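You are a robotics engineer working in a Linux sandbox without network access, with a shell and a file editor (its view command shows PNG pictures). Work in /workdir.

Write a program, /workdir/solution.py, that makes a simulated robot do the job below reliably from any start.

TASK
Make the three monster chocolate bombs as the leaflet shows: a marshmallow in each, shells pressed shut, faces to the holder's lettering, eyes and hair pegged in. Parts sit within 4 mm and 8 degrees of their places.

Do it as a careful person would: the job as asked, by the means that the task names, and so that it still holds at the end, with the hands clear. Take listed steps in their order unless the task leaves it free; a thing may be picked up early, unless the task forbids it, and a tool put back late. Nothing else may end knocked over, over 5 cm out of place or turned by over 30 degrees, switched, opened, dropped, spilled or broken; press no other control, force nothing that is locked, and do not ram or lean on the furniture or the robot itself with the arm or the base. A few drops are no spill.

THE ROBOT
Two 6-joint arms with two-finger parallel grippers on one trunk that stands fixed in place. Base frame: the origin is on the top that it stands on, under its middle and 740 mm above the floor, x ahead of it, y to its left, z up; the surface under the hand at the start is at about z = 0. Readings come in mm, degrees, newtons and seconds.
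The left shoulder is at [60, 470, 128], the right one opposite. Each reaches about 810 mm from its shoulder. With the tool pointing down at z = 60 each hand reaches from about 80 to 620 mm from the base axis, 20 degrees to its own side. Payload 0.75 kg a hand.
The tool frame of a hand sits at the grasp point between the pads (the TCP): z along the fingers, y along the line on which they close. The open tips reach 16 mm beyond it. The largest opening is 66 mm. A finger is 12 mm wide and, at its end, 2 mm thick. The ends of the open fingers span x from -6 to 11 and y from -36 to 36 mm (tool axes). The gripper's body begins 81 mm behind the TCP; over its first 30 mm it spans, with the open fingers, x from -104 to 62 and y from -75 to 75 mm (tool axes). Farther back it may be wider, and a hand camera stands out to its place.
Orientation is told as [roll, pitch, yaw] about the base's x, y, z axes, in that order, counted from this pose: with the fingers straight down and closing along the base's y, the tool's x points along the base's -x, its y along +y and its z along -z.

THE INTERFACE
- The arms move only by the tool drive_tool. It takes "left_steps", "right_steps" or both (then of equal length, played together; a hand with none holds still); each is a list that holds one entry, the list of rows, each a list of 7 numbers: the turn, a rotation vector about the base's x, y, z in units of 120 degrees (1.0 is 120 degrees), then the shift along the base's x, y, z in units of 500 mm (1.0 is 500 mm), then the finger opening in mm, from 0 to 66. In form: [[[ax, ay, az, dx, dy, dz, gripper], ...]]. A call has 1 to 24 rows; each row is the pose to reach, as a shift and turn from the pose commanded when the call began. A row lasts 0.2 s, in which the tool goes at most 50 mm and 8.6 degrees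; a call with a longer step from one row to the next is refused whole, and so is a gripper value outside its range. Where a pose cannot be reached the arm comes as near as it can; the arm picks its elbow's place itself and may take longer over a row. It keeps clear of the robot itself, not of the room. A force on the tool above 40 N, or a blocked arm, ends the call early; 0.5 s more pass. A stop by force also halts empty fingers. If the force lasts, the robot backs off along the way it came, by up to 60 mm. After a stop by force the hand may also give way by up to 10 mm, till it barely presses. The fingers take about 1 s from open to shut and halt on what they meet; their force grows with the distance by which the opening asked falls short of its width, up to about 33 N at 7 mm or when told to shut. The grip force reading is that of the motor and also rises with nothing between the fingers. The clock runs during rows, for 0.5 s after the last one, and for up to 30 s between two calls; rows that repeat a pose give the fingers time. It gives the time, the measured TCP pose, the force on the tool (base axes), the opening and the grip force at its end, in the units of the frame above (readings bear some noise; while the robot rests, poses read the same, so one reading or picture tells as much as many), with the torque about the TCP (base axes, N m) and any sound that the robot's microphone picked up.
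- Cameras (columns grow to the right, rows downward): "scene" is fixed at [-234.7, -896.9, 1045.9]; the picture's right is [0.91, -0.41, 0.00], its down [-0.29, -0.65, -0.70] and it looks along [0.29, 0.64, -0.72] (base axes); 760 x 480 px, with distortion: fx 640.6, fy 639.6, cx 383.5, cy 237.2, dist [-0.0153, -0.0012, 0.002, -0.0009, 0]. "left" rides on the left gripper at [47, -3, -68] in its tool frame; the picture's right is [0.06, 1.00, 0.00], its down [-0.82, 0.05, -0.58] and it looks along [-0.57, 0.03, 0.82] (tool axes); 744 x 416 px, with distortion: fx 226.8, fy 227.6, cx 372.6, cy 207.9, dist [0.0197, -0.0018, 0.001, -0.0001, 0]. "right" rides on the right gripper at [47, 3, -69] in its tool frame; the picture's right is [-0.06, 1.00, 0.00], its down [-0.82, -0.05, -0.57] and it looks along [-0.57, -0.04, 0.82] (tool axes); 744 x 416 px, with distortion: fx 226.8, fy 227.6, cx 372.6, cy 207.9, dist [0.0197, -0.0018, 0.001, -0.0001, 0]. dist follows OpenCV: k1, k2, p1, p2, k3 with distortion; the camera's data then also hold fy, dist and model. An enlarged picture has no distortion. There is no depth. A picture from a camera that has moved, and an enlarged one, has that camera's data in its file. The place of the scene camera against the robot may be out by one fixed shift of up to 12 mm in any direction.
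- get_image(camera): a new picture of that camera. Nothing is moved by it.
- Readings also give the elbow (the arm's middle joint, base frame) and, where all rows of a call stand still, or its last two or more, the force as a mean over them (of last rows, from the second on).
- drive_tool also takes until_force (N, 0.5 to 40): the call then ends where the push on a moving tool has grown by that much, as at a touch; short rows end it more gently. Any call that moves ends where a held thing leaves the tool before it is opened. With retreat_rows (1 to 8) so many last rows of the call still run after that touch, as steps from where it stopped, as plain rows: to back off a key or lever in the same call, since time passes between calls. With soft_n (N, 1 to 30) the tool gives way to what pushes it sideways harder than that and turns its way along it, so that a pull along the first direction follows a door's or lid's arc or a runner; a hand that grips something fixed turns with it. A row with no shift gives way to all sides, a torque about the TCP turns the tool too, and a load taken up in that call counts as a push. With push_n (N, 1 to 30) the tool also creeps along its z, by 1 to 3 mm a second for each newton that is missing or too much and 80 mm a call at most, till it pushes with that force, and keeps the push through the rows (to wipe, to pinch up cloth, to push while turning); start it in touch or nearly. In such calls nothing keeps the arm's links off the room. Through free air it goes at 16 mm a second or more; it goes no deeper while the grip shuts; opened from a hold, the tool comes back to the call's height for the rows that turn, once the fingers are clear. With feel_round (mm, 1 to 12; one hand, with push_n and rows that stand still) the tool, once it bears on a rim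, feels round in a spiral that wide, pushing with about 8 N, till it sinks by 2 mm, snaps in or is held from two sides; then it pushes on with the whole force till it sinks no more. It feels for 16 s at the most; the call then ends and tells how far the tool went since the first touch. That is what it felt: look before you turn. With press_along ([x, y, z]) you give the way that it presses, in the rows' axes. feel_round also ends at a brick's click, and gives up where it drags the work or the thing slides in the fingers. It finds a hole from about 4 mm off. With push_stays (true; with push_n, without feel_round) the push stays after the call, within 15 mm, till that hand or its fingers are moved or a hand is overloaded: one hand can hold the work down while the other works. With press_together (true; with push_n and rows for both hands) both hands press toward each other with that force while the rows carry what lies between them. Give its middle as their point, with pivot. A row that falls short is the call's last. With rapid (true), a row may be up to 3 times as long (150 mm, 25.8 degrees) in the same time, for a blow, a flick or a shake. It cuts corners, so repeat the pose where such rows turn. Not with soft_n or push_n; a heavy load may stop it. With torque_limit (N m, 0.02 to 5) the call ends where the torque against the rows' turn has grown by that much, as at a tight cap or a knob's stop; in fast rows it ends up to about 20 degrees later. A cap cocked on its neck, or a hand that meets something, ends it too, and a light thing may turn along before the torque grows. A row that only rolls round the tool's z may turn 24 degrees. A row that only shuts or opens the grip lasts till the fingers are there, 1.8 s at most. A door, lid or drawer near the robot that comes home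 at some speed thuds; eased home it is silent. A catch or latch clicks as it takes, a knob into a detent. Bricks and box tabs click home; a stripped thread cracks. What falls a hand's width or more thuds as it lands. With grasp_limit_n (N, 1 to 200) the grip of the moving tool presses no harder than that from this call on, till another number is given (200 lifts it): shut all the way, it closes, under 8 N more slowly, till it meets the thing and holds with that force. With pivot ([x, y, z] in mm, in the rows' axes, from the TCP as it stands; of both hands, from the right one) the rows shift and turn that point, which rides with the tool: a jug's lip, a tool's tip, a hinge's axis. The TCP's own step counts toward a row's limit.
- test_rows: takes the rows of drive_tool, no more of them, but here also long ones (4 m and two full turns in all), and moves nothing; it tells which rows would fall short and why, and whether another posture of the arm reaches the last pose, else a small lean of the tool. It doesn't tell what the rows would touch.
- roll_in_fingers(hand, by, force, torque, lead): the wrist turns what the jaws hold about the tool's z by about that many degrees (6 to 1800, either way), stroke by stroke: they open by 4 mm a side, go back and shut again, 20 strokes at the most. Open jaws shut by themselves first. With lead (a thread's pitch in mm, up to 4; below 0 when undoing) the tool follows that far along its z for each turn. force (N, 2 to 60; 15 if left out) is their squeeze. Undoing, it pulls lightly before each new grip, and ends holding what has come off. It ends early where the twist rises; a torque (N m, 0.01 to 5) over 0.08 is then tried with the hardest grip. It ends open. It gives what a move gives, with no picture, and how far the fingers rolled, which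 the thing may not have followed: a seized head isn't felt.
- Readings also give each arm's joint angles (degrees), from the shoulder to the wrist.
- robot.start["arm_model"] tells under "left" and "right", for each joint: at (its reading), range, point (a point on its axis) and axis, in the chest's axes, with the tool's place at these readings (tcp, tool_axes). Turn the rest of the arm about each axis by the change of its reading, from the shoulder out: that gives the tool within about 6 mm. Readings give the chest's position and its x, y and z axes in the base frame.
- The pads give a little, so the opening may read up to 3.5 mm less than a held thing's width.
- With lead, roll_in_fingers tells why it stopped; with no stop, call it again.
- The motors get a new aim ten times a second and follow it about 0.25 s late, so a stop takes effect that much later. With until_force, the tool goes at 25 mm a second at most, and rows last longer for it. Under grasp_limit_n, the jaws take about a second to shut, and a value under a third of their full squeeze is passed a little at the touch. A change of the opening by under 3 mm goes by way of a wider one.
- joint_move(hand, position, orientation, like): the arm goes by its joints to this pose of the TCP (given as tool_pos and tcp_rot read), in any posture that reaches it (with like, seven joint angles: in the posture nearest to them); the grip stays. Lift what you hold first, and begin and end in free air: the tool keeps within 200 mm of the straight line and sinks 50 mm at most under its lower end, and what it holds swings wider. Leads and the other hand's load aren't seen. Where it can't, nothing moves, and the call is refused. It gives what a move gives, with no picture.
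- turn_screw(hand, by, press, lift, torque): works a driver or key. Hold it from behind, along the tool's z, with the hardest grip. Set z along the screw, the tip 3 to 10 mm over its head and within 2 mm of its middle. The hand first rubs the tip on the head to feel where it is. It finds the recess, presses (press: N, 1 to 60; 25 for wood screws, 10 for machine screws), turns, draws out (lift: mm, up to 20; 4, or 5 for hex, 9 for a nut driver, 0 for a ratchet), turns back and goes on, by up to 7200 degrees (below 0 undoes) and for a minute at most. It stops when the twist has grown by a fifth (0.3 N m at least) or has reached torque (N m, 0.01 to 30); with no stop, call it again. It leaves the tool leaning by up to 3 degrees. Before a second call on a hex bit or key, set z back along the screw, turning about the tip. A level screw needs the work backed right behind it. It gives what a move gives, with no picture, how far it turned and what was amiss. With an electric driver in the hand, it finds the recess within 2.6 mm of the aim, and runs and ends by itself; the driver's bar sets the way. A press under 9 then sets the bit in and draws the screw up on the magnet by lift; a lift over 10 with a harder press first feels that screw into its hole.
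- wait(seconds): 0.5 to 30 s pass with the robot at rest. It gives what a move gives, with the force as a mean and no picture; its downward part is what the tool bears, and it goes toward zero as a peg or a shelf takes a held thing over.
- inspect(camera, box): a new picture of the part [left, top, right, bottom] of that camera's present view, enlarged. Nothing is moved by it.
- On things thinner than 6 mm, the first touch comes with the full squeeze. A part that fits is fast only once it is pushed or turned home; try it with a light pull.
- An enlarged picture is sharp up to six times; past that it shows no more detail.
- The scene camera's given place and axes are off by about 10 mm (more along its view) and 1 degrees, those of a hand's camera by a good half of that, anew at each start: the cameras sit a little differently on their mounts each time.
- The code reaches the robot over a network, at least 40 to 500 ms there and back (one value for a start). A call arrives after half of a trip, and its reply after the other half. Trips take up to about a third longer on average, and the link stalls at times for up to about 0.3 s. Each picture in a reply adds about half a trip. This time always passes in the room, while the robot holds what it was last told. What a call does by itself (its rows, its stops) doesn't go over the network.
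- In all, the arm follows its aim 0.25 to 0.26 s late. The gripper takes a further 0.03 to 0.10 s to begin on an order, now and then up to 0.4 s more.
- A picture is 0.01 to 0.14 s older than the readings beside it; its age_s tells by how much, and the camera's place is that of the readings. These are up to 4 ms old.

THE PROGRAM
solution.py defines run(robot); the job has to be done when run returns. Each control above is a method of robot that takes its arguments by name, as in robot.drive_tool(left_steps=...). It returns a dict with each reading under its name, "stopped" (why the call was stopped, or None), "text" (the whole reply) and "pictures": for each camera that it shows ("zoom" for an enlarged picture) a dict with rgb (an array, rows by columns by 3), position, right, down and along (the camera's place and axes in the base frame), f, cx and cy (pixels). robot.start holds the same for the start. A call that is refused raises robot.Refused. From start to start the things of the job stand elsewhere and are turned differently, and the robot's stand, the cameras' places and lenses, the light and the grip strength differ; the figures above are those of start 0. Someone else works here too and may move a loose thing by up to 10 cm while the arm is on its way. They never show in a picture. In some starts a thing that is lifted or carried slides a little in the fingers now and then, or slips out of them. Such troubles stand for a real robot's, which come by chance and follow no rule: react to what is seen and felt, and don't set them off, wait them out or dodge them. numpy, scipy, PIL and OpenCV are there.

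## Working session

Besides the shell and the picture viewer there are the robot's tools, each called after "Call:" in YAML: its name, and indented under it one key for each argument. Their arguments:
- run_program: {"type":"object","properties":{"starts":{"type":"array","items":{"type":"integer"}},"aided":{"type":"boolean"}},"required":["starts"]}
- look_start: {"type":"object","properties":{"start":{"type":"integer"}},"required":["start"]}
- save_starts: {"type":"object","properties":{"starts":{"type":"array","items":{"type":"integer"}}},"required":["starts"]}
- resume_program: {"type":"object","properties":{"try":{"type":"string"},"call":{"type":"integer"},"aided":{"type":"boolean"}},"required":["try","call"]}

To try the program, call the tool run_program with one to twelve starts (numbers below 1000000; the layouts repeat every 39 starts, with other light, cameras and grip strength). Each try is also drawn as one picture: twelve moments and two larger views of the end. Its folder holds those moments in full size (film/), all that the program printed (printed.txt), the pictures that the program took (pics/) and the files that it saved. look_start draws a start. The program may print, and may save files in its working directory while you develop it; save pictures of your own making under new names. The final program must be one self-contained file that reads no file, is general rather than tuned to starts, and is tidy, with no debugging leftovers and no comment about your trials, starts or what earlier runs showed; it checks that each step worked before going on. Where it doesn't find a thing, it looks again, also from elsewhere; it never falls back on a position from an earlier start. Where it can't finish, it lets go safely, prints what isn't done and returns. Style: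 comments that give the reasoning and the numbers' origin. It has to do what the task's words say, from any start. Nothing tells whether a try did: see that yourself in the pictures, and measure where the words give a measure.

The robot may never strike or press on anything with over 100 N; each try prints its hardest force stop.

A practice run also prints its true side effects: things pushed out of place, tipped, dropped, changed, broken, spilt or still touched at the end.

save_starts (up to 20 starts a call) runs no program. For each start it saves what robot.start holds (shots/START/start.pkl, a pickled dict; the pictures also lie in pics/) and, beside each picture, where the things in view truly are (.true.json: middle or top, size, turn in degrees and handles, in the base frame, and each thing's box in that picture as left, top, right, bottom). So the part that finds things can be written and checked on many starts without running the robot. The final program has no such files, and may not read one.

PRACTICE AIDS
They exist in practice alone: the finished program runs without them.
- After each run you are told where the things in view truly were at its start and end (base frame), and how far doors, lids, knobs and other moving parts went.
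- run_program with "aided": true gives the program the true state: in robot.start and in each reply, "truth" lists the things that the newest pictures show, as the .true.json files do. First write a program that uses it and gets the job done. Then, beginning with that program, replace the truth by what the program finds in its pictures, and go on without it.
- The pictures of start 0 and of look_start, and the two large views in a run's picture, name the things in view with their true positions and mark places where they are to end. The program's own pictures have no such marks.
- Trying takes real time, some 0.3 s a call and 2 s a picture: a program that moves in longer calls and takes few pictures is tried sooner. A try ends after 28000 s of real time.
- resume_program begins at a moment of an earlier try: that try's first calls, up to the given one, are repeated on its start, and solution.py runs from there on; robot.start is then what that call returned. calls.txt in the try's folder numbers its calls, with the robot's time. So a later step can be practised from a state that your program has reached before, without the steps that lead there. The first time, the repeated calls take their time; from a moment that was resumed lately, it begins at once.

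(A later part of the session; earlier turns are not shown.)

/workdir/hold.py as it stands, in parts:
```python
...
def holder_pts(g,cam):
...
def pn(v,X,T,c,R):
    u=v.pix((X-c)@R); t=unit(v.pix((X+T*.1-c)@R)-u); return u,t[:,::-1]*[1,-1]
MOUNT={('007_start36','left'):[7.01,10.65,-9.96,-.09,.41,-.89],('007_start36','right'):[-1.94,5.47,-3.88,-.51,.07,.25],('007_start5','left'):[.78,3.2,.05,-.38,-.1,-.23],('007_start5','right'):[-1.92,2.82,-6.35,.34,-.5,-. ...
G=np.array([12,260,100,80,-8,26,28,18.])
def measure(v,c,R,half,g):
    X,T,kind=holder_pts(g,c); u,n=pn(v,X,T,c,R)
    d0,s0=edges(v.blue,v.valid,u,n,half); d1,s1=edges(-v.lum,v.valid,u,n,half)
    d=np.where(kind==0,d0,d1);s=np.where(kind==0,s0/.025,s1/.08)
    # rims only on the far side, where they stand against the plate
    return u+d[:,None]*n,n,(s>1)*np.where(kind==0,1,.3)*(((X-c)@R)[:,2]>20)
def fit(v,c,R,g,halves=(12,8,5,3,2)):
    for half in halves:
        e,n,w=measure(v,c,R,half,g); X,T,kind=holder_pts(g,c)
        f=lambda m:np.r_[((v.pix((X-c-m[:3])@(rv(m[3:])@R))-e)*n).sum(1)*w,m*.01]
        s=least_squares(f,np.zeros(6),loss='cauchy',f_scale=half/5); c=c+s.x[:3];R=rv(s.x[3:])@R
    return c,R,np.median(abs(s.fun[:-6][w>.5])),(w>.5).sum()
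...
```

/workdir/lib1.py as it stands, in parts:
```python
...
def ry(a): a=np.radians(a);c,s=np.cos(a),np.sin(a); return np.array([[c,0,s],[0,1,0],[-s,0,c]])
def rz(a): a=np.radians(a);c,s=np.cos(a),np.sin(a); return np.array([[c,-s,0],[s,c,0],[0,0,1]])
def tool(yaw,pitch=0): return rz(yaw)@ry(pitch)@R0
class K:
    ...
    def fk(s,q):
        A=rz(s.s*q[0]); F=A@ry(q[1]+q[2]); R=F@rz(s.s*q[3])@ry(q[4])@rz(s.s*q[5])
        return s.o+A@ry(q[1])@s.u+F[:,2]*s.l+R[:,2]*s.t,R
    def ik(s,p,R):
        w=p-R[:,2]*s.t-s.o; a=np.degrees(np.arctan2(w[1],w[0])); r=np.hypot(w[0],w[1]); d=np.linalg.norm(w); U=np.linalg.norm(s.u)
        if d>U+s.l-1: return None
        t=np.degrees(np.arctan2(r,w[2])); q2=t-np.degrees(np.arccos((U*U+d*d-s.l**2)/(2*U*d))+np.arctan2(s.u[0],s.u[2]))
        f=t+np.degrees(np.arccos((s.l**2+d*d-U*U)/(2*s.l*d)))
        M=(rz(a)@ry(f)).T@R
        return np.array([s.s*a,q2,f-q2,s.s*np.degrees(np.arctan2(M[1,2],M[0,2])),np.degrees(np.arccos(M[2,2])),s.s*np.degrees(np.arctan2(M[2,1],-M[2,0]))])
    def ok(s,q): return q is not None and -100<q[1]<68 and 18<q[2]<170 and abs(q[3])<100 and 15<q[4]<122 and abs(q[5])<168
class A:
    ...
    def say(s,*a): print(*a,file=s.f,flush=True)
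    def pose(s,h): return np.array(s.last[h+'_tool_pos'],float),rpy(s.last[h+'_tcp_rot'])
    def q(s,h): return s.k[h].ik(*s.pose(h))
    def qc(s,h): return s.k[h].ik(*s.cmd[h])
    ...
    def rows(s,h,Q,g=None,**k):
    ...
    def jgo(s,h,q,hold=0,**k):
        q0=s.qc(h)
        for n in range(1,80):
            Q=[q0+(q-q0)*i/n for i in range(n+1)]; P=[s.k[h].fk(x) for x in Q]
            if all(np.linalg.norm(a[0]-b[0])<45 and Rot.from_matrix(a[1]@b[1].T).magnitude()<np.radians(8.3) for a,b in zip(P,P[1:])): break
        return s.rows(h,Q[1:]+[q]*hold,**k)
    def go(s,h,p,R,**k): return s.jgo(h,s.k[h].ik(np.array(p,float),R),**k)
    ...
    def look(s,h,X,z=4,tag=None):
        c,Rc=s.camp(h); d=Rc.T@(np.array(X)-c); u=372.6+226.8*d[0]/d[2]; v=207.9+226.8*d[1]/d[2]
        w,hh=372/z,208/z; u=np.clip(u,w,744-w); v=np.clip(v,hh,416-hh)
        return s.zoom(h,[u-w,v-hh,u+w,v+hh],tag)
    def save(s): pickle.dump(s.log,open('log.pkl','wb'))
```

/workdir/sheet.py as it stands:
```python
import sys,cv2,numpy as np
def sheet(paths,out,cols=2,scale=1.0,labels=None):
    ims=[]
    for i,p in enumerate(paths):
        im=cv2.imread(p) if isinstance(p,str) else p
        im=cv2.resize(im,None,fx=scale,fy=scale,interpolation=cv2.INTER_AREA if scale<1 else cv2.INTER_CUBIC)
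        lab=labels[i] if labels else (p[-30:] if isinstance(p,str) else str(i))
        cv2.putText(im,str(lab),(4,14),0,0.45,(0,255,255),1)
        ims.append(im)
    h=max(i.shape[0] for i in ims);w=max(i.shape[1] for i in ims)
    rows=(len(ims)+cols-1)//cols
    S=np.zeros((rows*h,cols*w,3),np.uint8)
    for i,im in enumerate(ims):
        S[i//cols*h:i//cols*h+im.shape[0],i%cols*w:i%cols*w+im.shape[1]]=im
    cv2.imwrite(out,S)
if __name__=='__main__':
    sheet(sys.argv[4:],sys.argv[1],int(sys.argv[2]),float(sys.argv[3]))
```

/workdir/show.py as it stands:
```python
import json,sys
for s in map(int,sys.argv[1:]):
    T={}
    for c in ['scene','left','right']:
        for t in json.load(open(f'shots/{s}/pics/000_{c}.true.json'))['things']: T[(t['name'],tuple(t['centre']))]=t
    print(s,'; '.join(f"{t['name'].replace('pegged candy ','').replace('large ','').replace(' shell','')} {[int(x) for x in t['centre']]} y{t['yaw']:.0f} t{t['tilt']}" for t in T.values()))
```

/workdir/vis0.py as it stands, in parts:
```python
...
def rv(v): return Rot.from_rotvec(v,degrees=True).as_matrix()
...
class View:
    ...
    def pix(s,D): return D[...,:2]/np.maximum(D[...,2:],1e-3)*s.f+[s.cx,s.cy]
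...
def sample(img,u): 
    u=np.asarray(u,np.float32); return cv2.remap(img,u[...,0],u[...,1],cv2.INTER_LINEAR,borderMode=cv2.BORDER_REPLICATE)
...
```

View /workdir/v/s1.png

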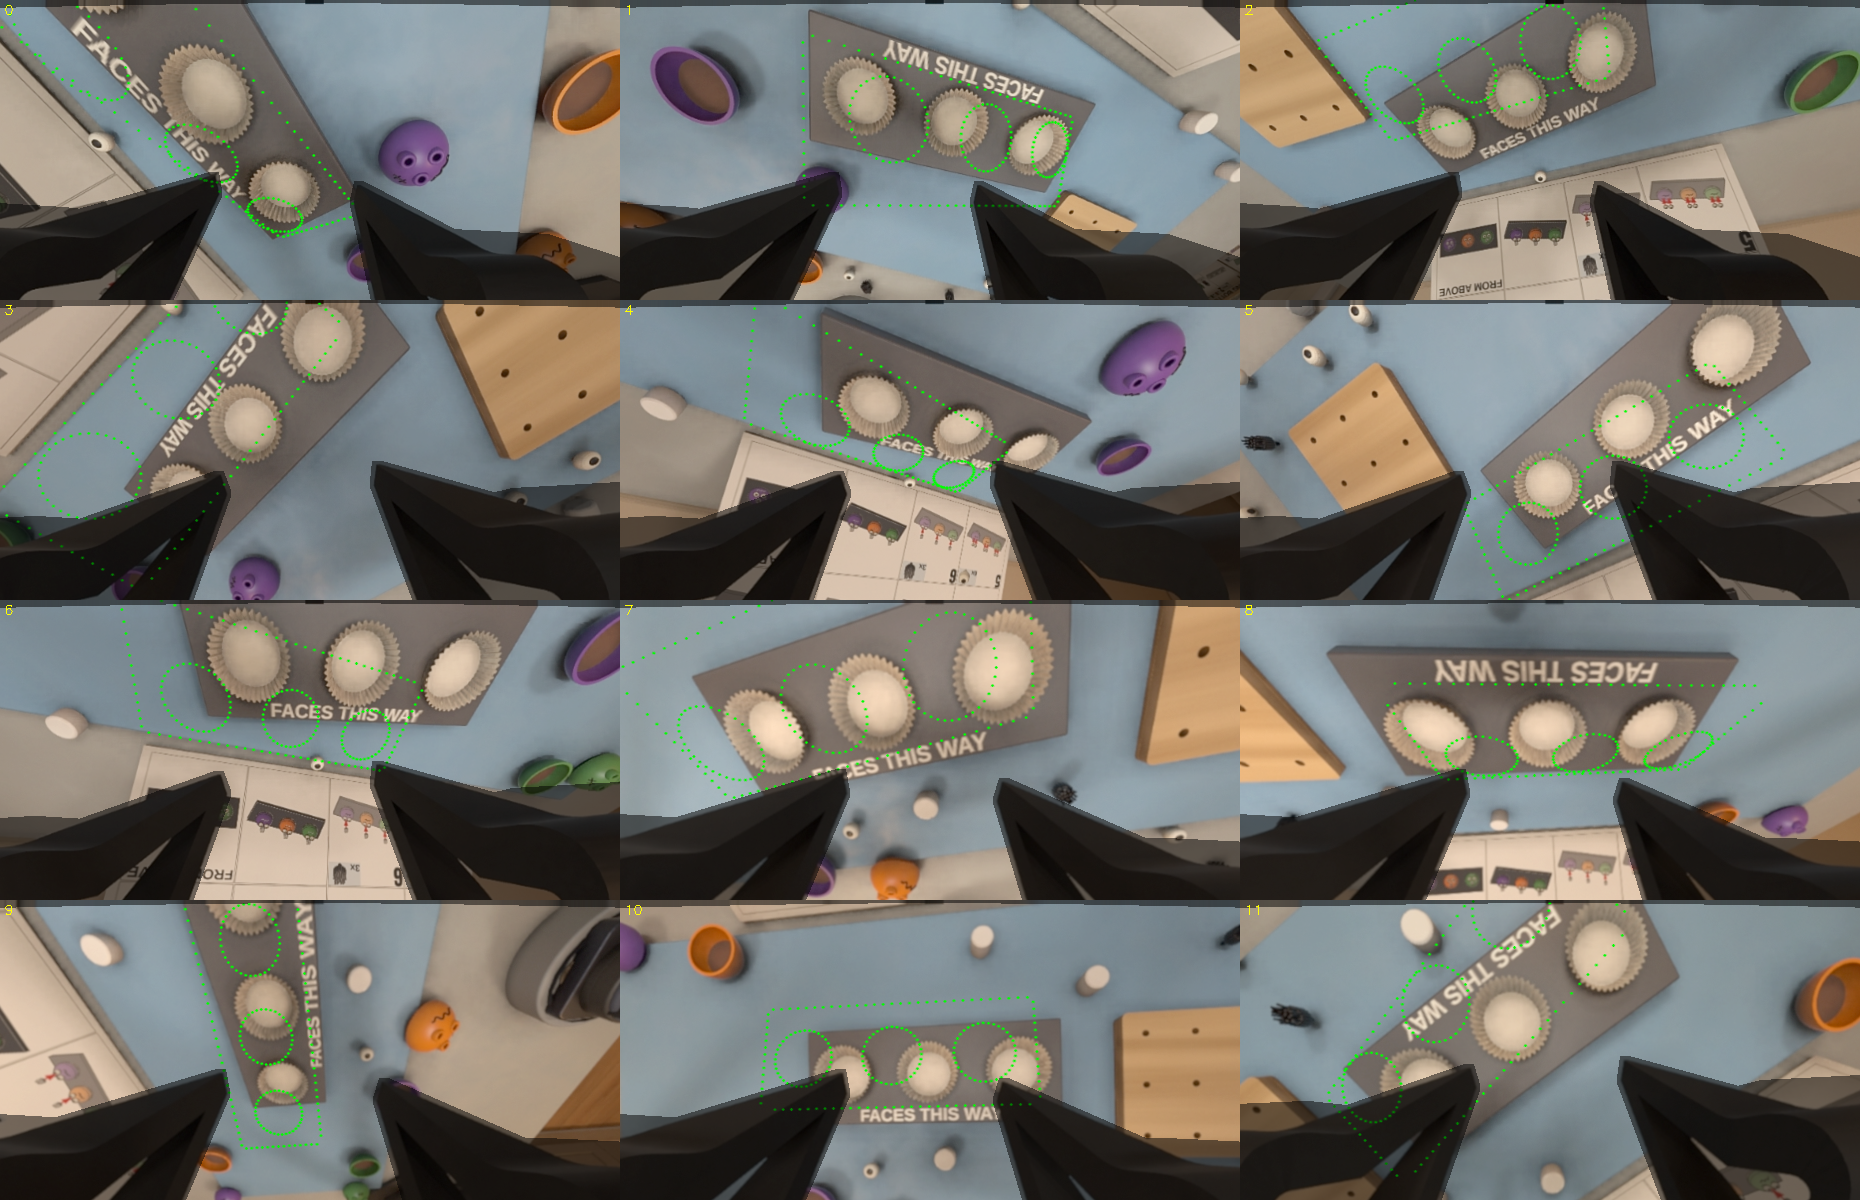

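```bash
cd /workdir; sed -i 's/return u,t\[:,::-1\]\*\[1,-1\]/return u,t[:,::-1]*[-1,1]/; s/G=np.array(\[12,260,100,80,-8,26,28,18.\])/G=np.array([12,260,100,80,8,26,28,18.])/' hold.py; time python3 hold.py
```

```text
007_start36 left [ 60.  31.  65.  -2.  84. 124.] 0.09 54 [-4.79 -1.82  1.88] [-0.7   0.53  0.04]
007_start36 left [ 60.  31.  57.  -4.  87. -99.] 0.09 87 [3.96 3.03 1.53] [-0.27  1.5   0.12]
007_start36 left [ 60.  43.  30.  -8. 102.  40.] 0.1 70 [-7.79  4.25  0.07] [-0.43  0.06 -0.24]
007_start36 right [ 67.  28.  67. -13.  85. -78.] 0.06 60 [ 4.77 -4.04 -0.03] [-2.63 -4.41  1.99]
007_start36 right [59.  6. 97. -6. 55. 30.] 0.12 67 [-11.93  -0.95  -2.98] [-3.64 -5.43  2.09]
007_start36 right [ 43.  36.  53.  22. 101.  72.] 0.14 67 [-0.15  1.4  -3.24] [-3.51 -1.61  1.73]
007_start36 right [52. 23. 69.  0. 75. 37.] 0.12 48 [-7.79 -6.6   9.33] [-4.49 -3.46  1.29]
007_start5 left [  72.   37.   54.   -5.   88. -121.] 0.11 61 [ 7.8  -0.15 -0.03] [ 2.51 -3.25 -4.32]
007_start5 left [ 74.  31.  64. -15.  84.  78.] 0.13 70 [-9.68 -0.59 -1.11] [ 3.21 -6.66 -4.24]
007_start5 left [ 67.  38.  39.   2. 108. 152.] 0.1 50 [37.73 -3.51  6.1 ] [ 2.46  8.01 -3.63]
007_start5 left [ 80.  28.  68. -31.  83. -99.] 0.09 58 [32.93 -2.45 13.9 ] [ 3.17  5.66 -3.92]
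007_start5 right [53. 38. 55. 20. 84. 83.] 0.09 62 [-1.17 -2.46  4.83] [2.14 2.62 0.32]
007_start5 right [ 68.  28.  60. -13.  96.  76.] 0.1 66 [-8.27  0.87 -0.43] [-0.86  2.28 -0.1 ]
007_start5 right [ 75.  48.  35. -21. 106. -82.] 0.06 71 [ 3.32 -5.59 -0.69] [-0.74  3.28  0.33]
real	0m11.961s
user	0m11.374s
sys	0m0.879s
```

View /workdir/v/s1.png

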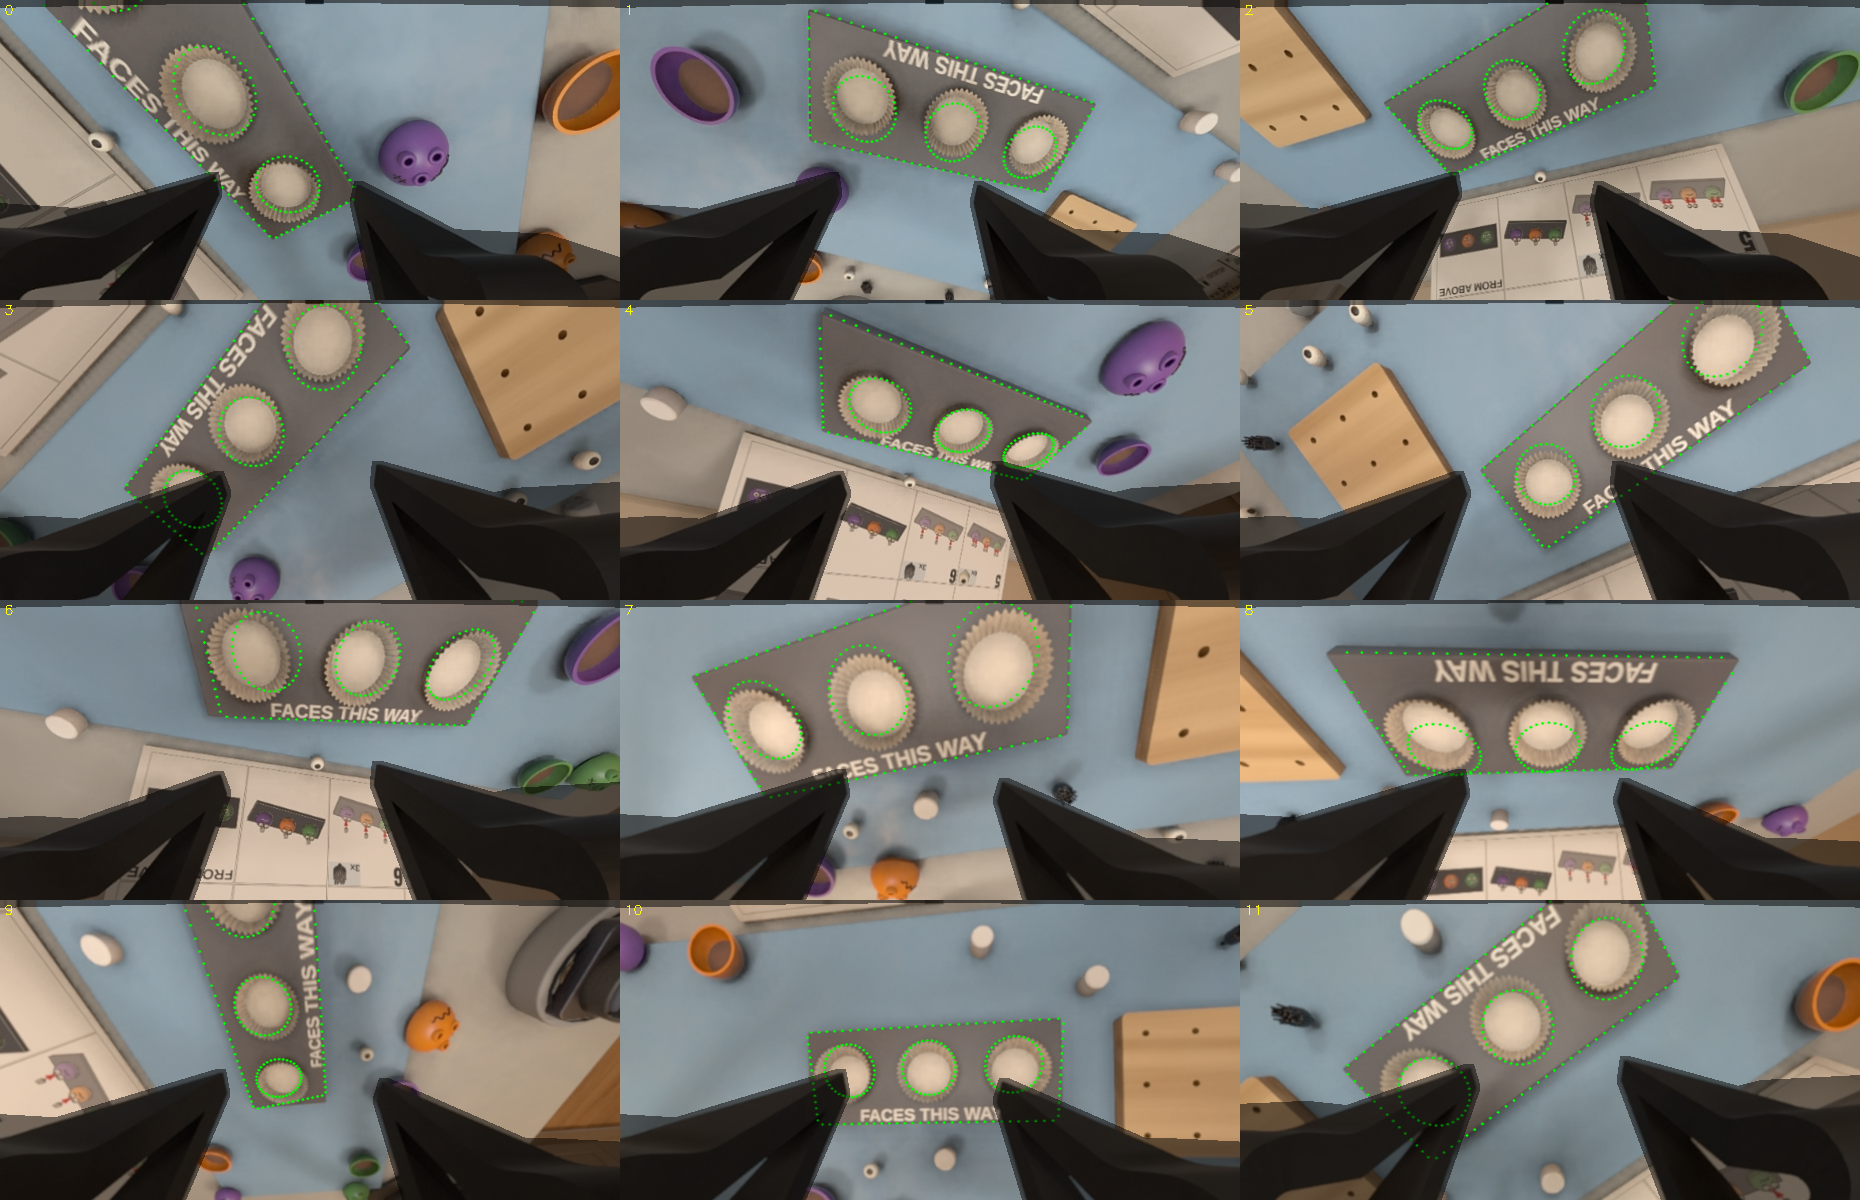

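```bash
cd /workdir; cat > hold2.py <<'E'
import pickle
from hold import *
D=pickle.load(open('v/hold.pkl','rb'))
g=np.array([12,260,100,80,4,29,28,18.])
for rnd in range(5):
    M=[]
    for d in D:
        d['c'],d['R'],d['err'],d['n']=fit(d['v'],d['c'],d['R'],g,(10,6,4,3) if rnd<3 else (3,2))
        M.append(measure(d['v'],d['c'],d['R'],4 if rnd<3 else 3,g))
    # geometry by Schur complement over per-view poses
    free=[0,2,3,4,5,6]; Hs=np.zeros((6,6));bs=np.zeros(6)
    for d,(e,n,w) in zip(D,M):
        def f(x):
            gg=g.copy();gg[free]+=x[6:]; X=holder_pts(gg,d['c'])[0]
            return ((d['v'].pix((X-d['c']-x[:3])@(rv(x[3:6])@d['R']))-e)*n).sum(1)*w
        r=f(np.zeros(12));J=np.array([(f(np.eye(12)[i]*.01)-r)/.01 for i in range(12)]).T
        W=1/(1+(r/.5)**2);A=J.T@(J*W[:,None])+np.eye(12)*1e-4;b=J.T@(r*W)
        S=A[6:,:6]@np.linalg.inv(A[:6,:6]);Hs+=A[6:,6:]-S@A[:6,6:];bs+=b[6:]-S@b[:6]
    g[free]-=np.linalg.solve(Hs,bs); print(g)
pickle.dump((D,g),open('v/hold2.pkl','wb'))
# rectified top view
d=D[10]; xs,ys=np.meshgrid(np.arange(-140,140,.25),np.arange(60,-60,-.25))
acc=[]
for d in D:
    v=d['v'];u=v.pix((np.dstack([xs,ys,xs*0+g[0]])-d['c'])@d['R']); ok=(sample(v.valid.astype(np.float32),u)>.9)
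    if d['n']>70: acc.append(np.where(ok[...,None],sample(v.rgb.astype(np.float32),u)/np.median(v.rgb[v.valid>0])*120,np.nan))
im=np.nanmedian(acc,0); cv2.imwrite('v/s1.png',np.clip(im[...,::-1],0,255).astype(np.uint8))
E
time python3 hold2.py 2>&1 | grep -v Warn
cat > hold3.py <<'E'
import pickle
from hold import *
D,g=pickle.load(open('v/hold2.pkl','rb'))
def chain(h,q):
    k=K(h);s=k.s; A=rz(s*q[0]);U=A@ry(q[1]);F=A@ry(q[1]+q[2]);W=F@rz(s*q[3]);R=W@ry(q[4])@rz(s*q[5])
    el=k.o+U@k.u; wr=el+F[:,2]*300
    P=np.array([k.o,k.o,el,wr,wr,wr]);Ax=np.array([[0,0,s],A[:,1],A[:,1],s*F[:,2],W[:,1],s*R[:,2]])
    ms=[(.8,k.o+U@k.u*.7,2),(.85,el+F[:,2]*170,3),(.9,wr+R[:,2]*75+R[:,0]*-15,6)]
    return np.array([sum(np.cross(c-P[j],[0,0,-9.81*m])@Ax[j] for m,c,last in ms if j<last)/1000 for j in range(6)])
for key in MOUNT:
    S=[d for d in D if (d['run'],d['h'])==key and d['n']>50]; h=key[1];k=K(h)
    tau=np.array([chain(h,d['q']) for d in S]); lag=np.array([d['qc']-d['q'] for d in S])
    def res(x,use):
        r=[]
        for d,t,l in zip(S,tau,lag):
            p,R=k.fk(d['q']+x[:6]+('k' in use)*x[6:12]*t+('b' in use)*x[24:30]*np.tanh(t/.05))
            c=p+R@(d['cm']+x[12:15]);Rc=R@rv(x[15:18])@d['Rm']
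            RH=rv(x[21:24]*[0,0,1])@d['RH'];ct=d['H']+x[18:21]*[1,1,0]+RH@d['c'];Rt=RH@d['R']
            e=Rot.from_matrix(Rt@Rc.T).as_rotvec(degrees=True)
            r.append(np.r_[ct-c+np.cross(np.radians(e),d['H']-ct),e*2])
        return np.r_[np.ravel(r),x[:6]/4,x[6:12]/2,x[12:15]/4,x[15:18]/.5,x[18:24]/.4,x[24:30]]
    for use in ('','k','kb'):
        s=least_squares(res,np.zeros(30),args=(use,),loss='soft_l1',f_scale=1); r=s.fun[:-30].reshape(-1,6)/[1,1,1,2,2,2]
        print(key,use,len(S),'med',np.median(abs(r),0),'dq',s.x[:6],'k',s.x[6:12],'m',s.x[12:18],s.x[24:30] if 'b' in use else '')
E
python3 hold3.py
```

```text
[  7.51 260.    99.79  81.71   2.51  28.62  24.44  18.  ]
[  4.28 260.    99.68  84.34   0.64  28.84  20.46  18.  ]
[  2.86 260.    99.65  85.02   0.21  29.02  18.69  18.  ]
[  2.35 260.    99.64  85.21   0.11  29.08  18.06  18.  ]
[  2.06 260.    99.64  85.27   0.07  29.09  17.75  18.  ]
('007_start36', 'left')  21 med [0.36 0.31 0.15 0.26 0.15 0.12] dq [-0.51  0.11  0.81  1.23 -0.49 -0.4 ] k [ 0.  0. -0.  0. -0. -0.] m [ 3.7  -0.03  3.17 -0.02  0.09  0.01] 
('007_start36', 'left') k 21 med [0.34 0.25 0.13 0.23 0.17 0.08] dq [-0.52 -0.31  1.55  1.2  -0.27 -0.43] k [ 0.    0.02 -0.2   1.06  0.97 -0.05] m [ 3.53  0.15  6.2   0.02 -0.08  0.01] 
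('007_start36', 'left') kb 21 med [0.34 0.24 0.14 0.22 0.17 0.07] dq [-0.52 -0.29  1.49  1.2  -0.27 -0.43] k [ 0.    0.02 -0.2   1.06  0.77 -0.02] m [ 3.53  0.15  6.17  0.02 -0.08  0.01] [ 0.   -0.02  0.09 -0.    0.03 -0.09]
('007_start36', 'right')  20 med [0.4  0.37 0.53 0.07 0.26 0.1 ] dq [ 0.92  1.13  0.   -3.63  0.1  -0.74] k [ 0. -0.  0.  0.  0. -0.] m [ 3.31  0.52  1.95 -0.04  0.16 -0.01] 
('007_start36', 'right') k 20 med [0.38 0.27 0.27 0.09 0.27 0.08] dq [ 0.91  1.83 -0.47 -3.62  0.19 -0.76] k [ 0.   -0.06  0.06 -0.12  0.31  0.22] m [ 3.3   0.57  1.81 -0.06  0.14 -0.01] 
('007_start36', 'right') kb 20 med [0.44 0.24 0.29 0.09 0.26 0.07] dq [ 0.91  1.73 -0.41 -3.63  0.17 -0.77] k [ 0.   -0.06  0.05  0.18  0.51  0.04] m [ 3.25  0.58  1.72 -0.06  0.13 -0.01] [ 0.    0.1  -0.03 -0.07 -0.03  0.16]
('007_start5', 'left')  17 med [0.36 0.19 0.71 0.07 0.1  0.13] dq [ 1.1   1.29 -0.07 -3.95  0.14 -3.08] k [ 0.  0. -0. -0.  0. -0.] m [ 3.95 -0.11  1.23 -0.02 -0.04  0.04] 
('007_start5', 'left') k 17 med [0.32 0.29 0.26 0.11 0.08 0.11] dq [ 1.07  2.19 -0.16 -3.91  0.3  -3.1 ] k [ 0.   -0.08 -0.06 -0.12  0.19 -0.11] m [ 3.86  0.05  0.96  0.03 -0.01  0.04] 
('007_start5', 'left') kb 17 med [0.25 0.31 0.26 0.11 0.09 0.12] dq [ 1.08  2.07 -0.17 -3.91  0.3  -3.07] k [ 0.   -0.08 -0.05 -0.23  0.17 -0.04] m [ 3.87  0.05  0.96  0.03 -0.01  0.04] [ 0.    0.12 -0.01  0.03  0.   -0.2 ]
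('007_start5', 'right')  17 med [0.51 0.26 0.19 0.27 0.19 0.21] dq [-1.2   0.43  0.73  2.78 -0.02 -1.66] k [ 0. -0.  0. -0.  0. -0.] m [ 3.45 -0.11  1.36 -0.17  0.13 -0.02] 
('007_start5', 'right') k 17 med [0.31 0.19 0.21 0.24 0.25 0.15] dq [-1.24  0.03  0.52  2.82  0.34 -1.64] k [-0.    0.02 -0.    1.2   0.86 -0.21] m [ 2.91 -0.15  4.63 -0.16  0.04 -0.02] 
('007_start5', 'right') kb 17 med [0.29 0.23 0.21 0.24 0.26 0.12] dq [-1.24  0.03  0.56  2.82  0.32 -1.65] k [-0.    0.02 -0.01  0.86  0.76 -0.05] m [ 2.98 -0.14  4.56 -0.16  0.05 -0.02] [ 0.    0.    0.03  0.06  0.   -0.27]
real	0m11.282s
user	0m9.729s
sys	0m1.904s
```

View /workdir/v/s1.png

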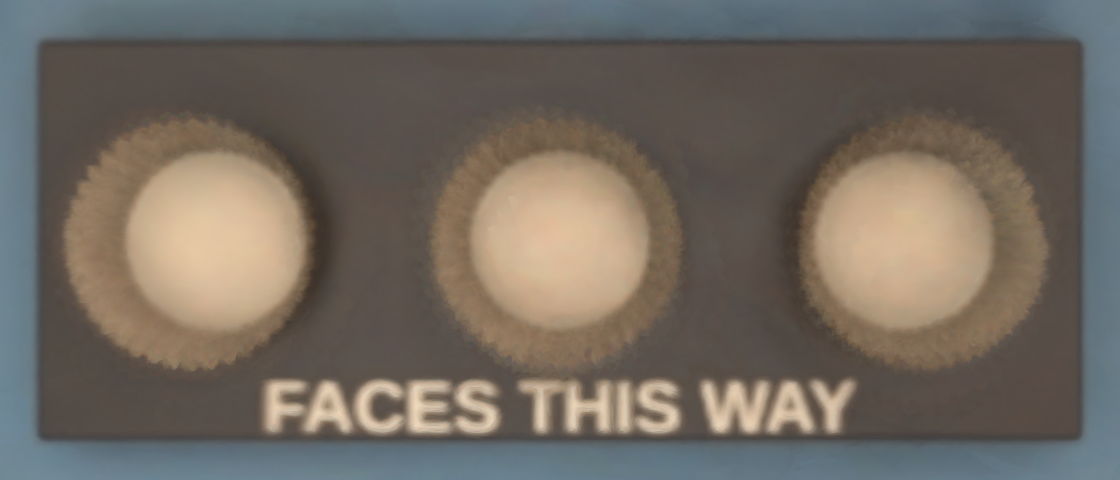

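```bash
cd /workdir; python3 show.py 11 16 | cut -c1-900; cat > body.py <<'E'
def view(a,h,X,yaw,pitch,off,z,tag):
    R=tool(yaw,pitch); p=np.array(X)+rz(yaw)@off
    q=a.k[h].ik(p,R)
    if not a.k[h].ok(q): a.say('unreach',X,yaw,pitch); return
    p0,Rc=a.pose(h)
    if p0[2]<120:
        a.go(h,[p0[0],p0[1],130],Rc)
    a.go(h,[p[0],p[1],max(p[2],130)],R); a.jgo(h,q,hold=1)
    a.look(h,X,z,tag)
def run(robot):
    a=A(robot); h='left'
    a.go('right',[260,-400,230],tool(0))
    a.go(h,[300,20,120],tool(-50),hold=3)
    q0=a.qc(h)
    def st(tag,d,hold=0):
        a.jgo(h,q0+d,hold=hold,tag=tag); a.say(tag,np.round(d*np.ones(6),2)[0],a.q(h)-q0,a.last[h+'_tool_pos'],a.last[h+'_contact_force'])
    for i in range(3):
        st('up',3.); st('same',3.); st('mid',0.); st('same',0.);st('same',0.); st('dn',-3.); st('mid',0.); st('same',0.)
    for d in np.r_[np.arange(.25,2.6,.25),np.arange(2.25,-1,-.25)]: st('ramp',d)
    for i in range(4):
        a.jgo(h,q0+(3 if i%2 else -3))
        a.rows(h,[q0+x*np.array([.6,1.2,1.2,.4,.4,.4]) for x in (1.2,1.2,-1,-1,.8,.8,-.6,-.6,.4,.4,-.2,-.2,0)]); a.say('dither',a.q(h)-q0,a.last[h+'_tool_pos'])
    T=robot.start['truth']
    B=[t['centre'] for t in T if 'orange bottom' in t['name']][0]
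    for yaw,pitch,off in [(-20,0,[10,0,70]),(-20,25,[0,0,55]),(-20,-40,[-50,0,50])]: view(a,h,B,yaw,pitch,off,2,'bowl')
    for F in ([410,238,30],[366,345,30]):
        for yaw,pitch,off in [(-20,0,[10,0,70]),(-20,30,[0,0,55]),(-20,-42,[-50,0,45]),(70,0,[0,0,55]),(-110,0,[0,0,55]),(-90,-35,[-40,0,50])]: view(a,h,F,yaw,pitch,off,2,'face')
    a.save()
E
cat lib1.py body.py > solution.py
```

```text
11 case holder [356, 3, 26] y70 t0; marshmallow [211, -149, 22] y87 t0; eye [400, -367, 21] y-124 t0; eye [290, -427, 7] y175 t90; hair tuft [401, -296, 24] y-93 t0; orange bottom [193, -5, 24] y13 t0; marshmallow [153, -285, 22] y-147 t0; eye [366, -270, 21] y64 t0; eye [126, -161, 9] y-88 t0; hair tuft [357, -340, 24] y115 t0; purple bottom [268, 389, 24] y21 t0; marshmallow [404, -169, 22] y-60 t0; eye [408, -250, 21] y-167 t0; eye [178, -337, 21] y89 t0; hair tuft [318, -341, 24] y-138 t0; green face [418, 348, 29] y-88 t0
16 case holder [290, 8, 26] y-90 t0; green bottom [400, -97, 24] y-58 t0; marshmallow [397, -377, 22] y-163 t0; eye [370, -244, 21] y-124 t180; eye [357, -351, 21] y139 t0; hair tuft [176, -63, 24] y49 t0; orange bottom [105, 244, 12] y102 t0; marshmallow [439, -362, 22] y140 t0; eye [112, -63, 9] y11 t0; eye [213, 30, 21] y110 t0; hair tuft [143, -150, 24] y160 t0; purple bottom [141, 150, 24] y-161 t0; marshmallow [454, -160, 22] y178 t0; eye [404, -271, 21] y-143 t0; eye [97, -11, 9] y45 t123; hair tuft [200, -320, 24] y-153 t0
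```

Call:
run_program:
  starts: [9]
  aided: true

```text
start 9: the program crashed; ended at 45 s after 51 calls; force stops 0; side effects: none; picture: runs/008_start9/film.png
truly, at the start (base frame, mm): case holder middle [272.0, 20.0, 26.0], turned 95.0 degrees; green bottom shell middle [249.0, 315.0, 24.0], turned -60.0 degrees; large marshmallow middle [360.0, -325.0, 22.0], turned -61.0 degrees; pegged candy eye middle [173.0, -131.0, 21.0], turned 64.0 degrees; pegged candy eye middle [169.0, -70.0, 21.0], turned -70.0 degrees; hair tuft middle [343.0, -150.0, 24.0], turned 5.0 degrees; orange bottom shell middle [387.0, 137.0, 24.0], turned -91.0 degrees; large marshmallow middle [437.0, -316.0, 22.0], turned 72.0 degrees; pegged candy eye middle [199.0, -371.0, 21.0], turned -89.0 degrees; pegged candy eye middle [113.0, 102.0, 9.0], turned 47.0 degrees; hair tuft middle [120.0, -5.0, 12.0], turned 8.0 degrees; purple bottom shell middle [106.0, 255.0, 12.0], turned -2.0 degrees; large marshmallow middle [448.0, -108.0, 22.0], turned -168.0 degrees; pegged candy eye middle [369.0, 45.0, 21.0], turned -159.0 degrees; pegged candy eye middle [176.0, -229.0, 21.0], turned 54.0 degrees; hair tuft middle [380.0, -90.0, 24.0], turned -97.0 degrees
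truly, at the end (base frame, mm): case holder middle [272.0, 20.0, 26.0], turned 95.0 degrees; green bottom shell middle [249.0, 315.0, 24.0], turned -60.0 degrees; large marshmallow middle [360.0, -325.0, 22.0], turned -61.0 degrees; pegged candy eye middle [173.0, -131.0, 21.0], turned 64.0 degrees; pegged candy eye middle [169.0, -70.0, 21.0], turned -70.0 degrees; hair tuft middle [343.0, -150.0, 24.0], turned 5.0 degrees; orange bottom shell middle [387.0, 137.0, 24.0], turned -91.0 degrees; large marshmallow middle [437.0, -316.0, 22.0], turned 72.0 degrees; pegged candy eye middle [199.0, -371.0, 21.0], turned -89.0 degrees; pegged candy eye middle [113.0, 102.0, 9.0], turned 47.0 degrees; hair tuft middle [120.0, -5.0, 12.0], turned 8.0 degrees; purple bottom shell middle [106.0, 255.0, 12.0], turned -2.0 degrees; large marshmallow middle [448.0, -108.0, 22.0], turned -168.0 degrees; pegged candy eye middle [369.0, 45.0, 21.0], turned -159.0 degrees; pegged candy eye middle [176.0, -229.0, 21.0], turned 54.0 degrees; hair tuft middle [380.0, -90.0, 24.0], turned -97.0 degrees
Traceback (most recent call last):
  File "solution.py", line 87, in run
    a.rows(h,[q0+x*np.array([.6,1.2,1.2,.4,.4,.4]) for x in (1.2,1.2,-1,-1,.8,.8,-.6,-.6,.4,.4,-.2,-.2,0)]); a.say('dither',a.q(h)-q0,a.last[h+'_tool_pos'])
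    ~~~~~~^^^^^^^^^^^^^^^^^^^^^^^^^^^^^^^^^^^^^^^^^^^^^^^^^^^^^^^^^^^^^^^^^^^^^^^^^^^^^^^^^^^^^^^^^^^^^^^^^
  File "solution.py", line 46, in rows
    r=s.call('drive_tool',**{h+'_steps':[rows]},**k)
  File "solution.py", line 34, in call
    t=time.time(); r=getattr(s.r,name)(**k); s.n+=1
                     ~~~~~~~~~~~~~~~~~^^^^^
Refused: row 1 steps farther than a row can; nothing moved
```

```bash
cd /workdir; d=$(ls -d runs/*|tail -1); echo $d; cat $d/notes.txt; python3 sheet.py v/s1.png 3 0.85 $d/pics/*zoom.png
```

```text
runs/008_start9
up 3.0 [2.75 1.94 4.57 3.12 1.68 2.68] [257.1, 28.1, 81.4] [0.2, 1.0, 1.6]
same 3.0 [2.79 2.16 4.68 3.06 1.88 2.72] [256.4, 29.3, 79.1] [-1.1, 3.1, 0.3]
mid 0.0 [ 0.01  0.84  2.24  0.44 -1.03  0.05] [295.8, 24.5, 101.0] [-0.1, 0.6, -2.2]
same 0.0 [ 0.02  0.76  2.17  0.38 -1.18  0.07] [296.3, 23.8, 102.0] [-0.4, 1.0, -2.7]
same 0.0 [-0.02  0.77  2.11  0.48 -1.14  0.01] [296.4, 23.7, 102.3] [-0.8, 1.0, -1.7]
dn -3.0 [-2.84 -1.47 -2.26 -2.52 -3.16 -2.72] [339.5, 20.2, 146.5] [-0.5, 0.5, -2.2]
mid 0.0 [-0.16 -0.59  0.77  0.02 -1.11 -0.56] [301.6, 19.9, 121.2] [0.6, -0.6, 1.3]
same 0.0 [-0.15 -0.41  0.67 -0.02 -0.86 -0.44] [301.4, 20.3, 120.2] [1.1, -1.6, 1.4]
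up 3.0 [2.62 2.24 3.79 2.88 2.11 2.6 ] [259.6, 27.3, 82.6] [0.6, -0.1, 1.7]
same 3.0 [2.65 2.31 3.83 2.93 2.2  2.62] [259.0, 27.6, 81.9] [-0.4, 0.0, 1.8]
mid 0.0 [-0.05  0.8   1.69  0.42 -0.54  0.1 ] [296.6, 24.2, 104.2] [-1.6, -0.1, -2.5]
same 0.0 [-0.07  0.86  1.43  0.4  -0.43  0.08] [297.2, 23.7, 105.0] [-0.9, -0.3, -1.4]
same 0.0 [-0.07  0.8   1.47  0.38 -0.51  0.08] [297.3, 23.6, 105.3] [-0.6, 1.1, -2.1]
dn -3.0 [-3.09 -1.9  -1.62 -2.46 -3.19 -2.97] [340.0, 23.3, 146.8] [0.6, 0.0, -2.7]
mid 0.0 [-0.09 -0.85  1.19 -0.06 -1.14 -0.39] [300.6, 21.1, 121.4] [0.9, -1.6, 1.3]
same 0.0 [-0.11 -0.82  1.35 -0.02 -1.13 -0.41] [300.3, 21.7, 120.3] [1.1, -1.8, 1.3]
up 3.0 [2.67 1.97 4.19 3.   1.95 2.73] [258.4, 27.9, 83.0] [0.9, -0.2, 1.5]
same 3.0 [2.63 1.94 4.42 3.08 2.05 2.77] [257.9, 29.1, 82.3] [0.3, 0.4, 0.9]
mid 0.0 [-0.18  0.84  1.76  0.32 -0.62  0.08] [297.9, 24.9, 103.5] [-0.9, 0.6, -2.2]
same 0.0 [-0.19  0.89  1.5   0.3  -0.51  0.07] [298.4, 24.4, 104.4] [-0.5, 0.7, -2.9]
same 0.0 [-0.19  0.83  1.54  0.28 -0.59  0.08] [298.5, 24.3, 104.7] [-0.8, 0.2, -2.8]
dn -3.0 [-3.15 -1.63 -2.23 -2.48 -2.94 -2.94] [341.3, 22.4, 147.7] [0.0, 0.0, -2.7]
mid 0.0 [-0.41 -0.49  0.49 -0.04 -0.71 -0.71] [303.6, 21.3, 121.8] [0.4, -1.3, 1.5]
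same 0.0 [-0.43 -0.54  0.73 -0.02 -0.8  -0.73] [303.4, 21.9, 121.0] [1.7, -1.2, 3.1]
ramp 0.25 [-0.32 -0.32  1.24  0.36 -0.69 -0.06] [300.2, 23.0, 116.4] [1.3, -1.5, 1.8]
ramp 0.5 [-0.12 -0.14  1.42  0.68 -0.5   0.1 ] [297.0, 22.9, 113.9] [0.9, -0.4, 1.7]
ramp 0.75 [0.33 0.43 1.35 0.67 0.33 0.46] [292.2, 23.5, 109.3] [0.3, 0.2, 0.9]
ramp 1.0 [0.53 0.43 1.82 1.01 0.39 0.72] [288.6, 24.1, 106.9] [1.1, 0.6, 0.7]
ramp 1.25 [0.72 0.47 2.2  1.43 0.39 0.87] [285.1, 24.1, 104.7] [0.2, -1.3, 1.8]
ramp 1.5 [1.12 0.7  2.56 1.51 0.5  1.26] [280.8, 24.2, 101.0] [0.6, -0.1, 2.6]
ramp 1.75 [1.11 1.01 2.74 2.04 0.9  1.3 ] [278.2, 25.5, 97.5] [1.4, 0.1, 0.7]
ramp 2.0 [1.65 1.17 3.17 2.04 0.93 1.82] [273.1, 25.3, 94.1] [0.6, -1.4, 2.0]
ramp 2.25 [1.9  1.64 3.2  2.27 1.61 2.15] [269.2, 26.5, 90.2] [0.5, 2.0, 2.1]
ramp 2.5 [1.94 1.84 3.36 2.69 1.66 2.16] [267.1, 26.6, 87.8] [0.6, 0.2, 1.3]
ramp 2.25 [2.   1.82 3.45 2.4  1.66 2.23] [267.4, 27.2, 87.5] [-1.6, 1.5, -0.2]
ramp 2.0 [1.97 1.81 3.49 2.31 1.45 1.91] [268.1, 26.9, 87.3] [-3.0, 3.6, -0.5]
ramp 1.75 [1.95 1.83 3.39 2.14 1.26 1.9 ] [269.3, 26.3, 87.5] [-2.1, 4.5, -1.7]
ramp 1.5 [1.81 1.83 3.01 1.78 1.11 1.69] [272.5, 25.4, 89.2] [-2.6, 2.3, -2.1]
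ramp 1.25 [1.52 1.78 2.44 1.46 0.98 1.45] [277.0, 24.3, 92.3] [-2.1, 3.2, -1.8]
ramp 1.0 [1.34 1.86 2.08 1.13 0.83 1.2 ] [280.4, 23.7, 93.3] [0.3, -0.4, -2.0]
ramp 0.75 [0.99 1.8  1.51 0.93 0.79 0.68] [284.9, 23.0, 96.6] [-2.0, 2.0, -1.2]
ramp 0.5 [ 0.88  1.44  1.42  0.63 -0.03  0.5 ] [288.3, 20.9, 100.0] [3.3, -5.6, 0.0]
ramp 0.25 [0.58 1.23 1.36 0.58 0.05 0.31] [290.8, 22.1, 102.2] [-0.7, 1.1, -2.4]
ramp 0.0 [ 0.37  1.19  1.12  0.15 -0.19  0.14] [294.7, 22.0, 103.7] [-0.5, 1.0, -3.9]
ramp -0.25 [-0.12  0.82  1.02  0.16 -0.55 -0.34] [299.3, 22.4, 107.4] [0.0, 0.4, -1.9]
ramp -0.5 [-0.15  0.75  0.47 -0.27 -0.55 -0.42] [301.9, 21.2, 110.9] [1.0, 0.1, -3.2]
ramp -0.75 [-0.51  0.21  0.52 -0.53 -1.33 -0.84] [306.8, 20.8, 115.5] [0.8, -2.1, -0.9][ WARN:0@0.006] global loadsave.cpp:275 findDecoder imread_('runs/008_start9/pics/*zoom.png'): can't open/read file: check file path/integrity
Traceback (most recent call last):
  File "/workdir/sheet.py", line 17, in <module>
    sheet(sys.argv[4:],sys.argv[1],int(sys.argv[2]),float(sys.argv[3]))
    ~~~~~^^^^^^^^^^^^^^^^^^^^^^^^^^^^^^^^^^^^^^^^^^^^^^^^^^^^^^^^^^^^^^
  File "/workdir/sheet.py", line 6, in sheet
    im=cv2.resize(im,None,fx=scale,fy=scale,interpolation=cv2.INTER_AREA if scale<1 else cv2.INTER_CUBIC)
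cv2.error: OpenCV(4.12.0) /io/opencv/modules/imgproc/src/resize.cpp:4208: error: (-215:Assertion failed) !ssize.empty() in function 'resize'
```

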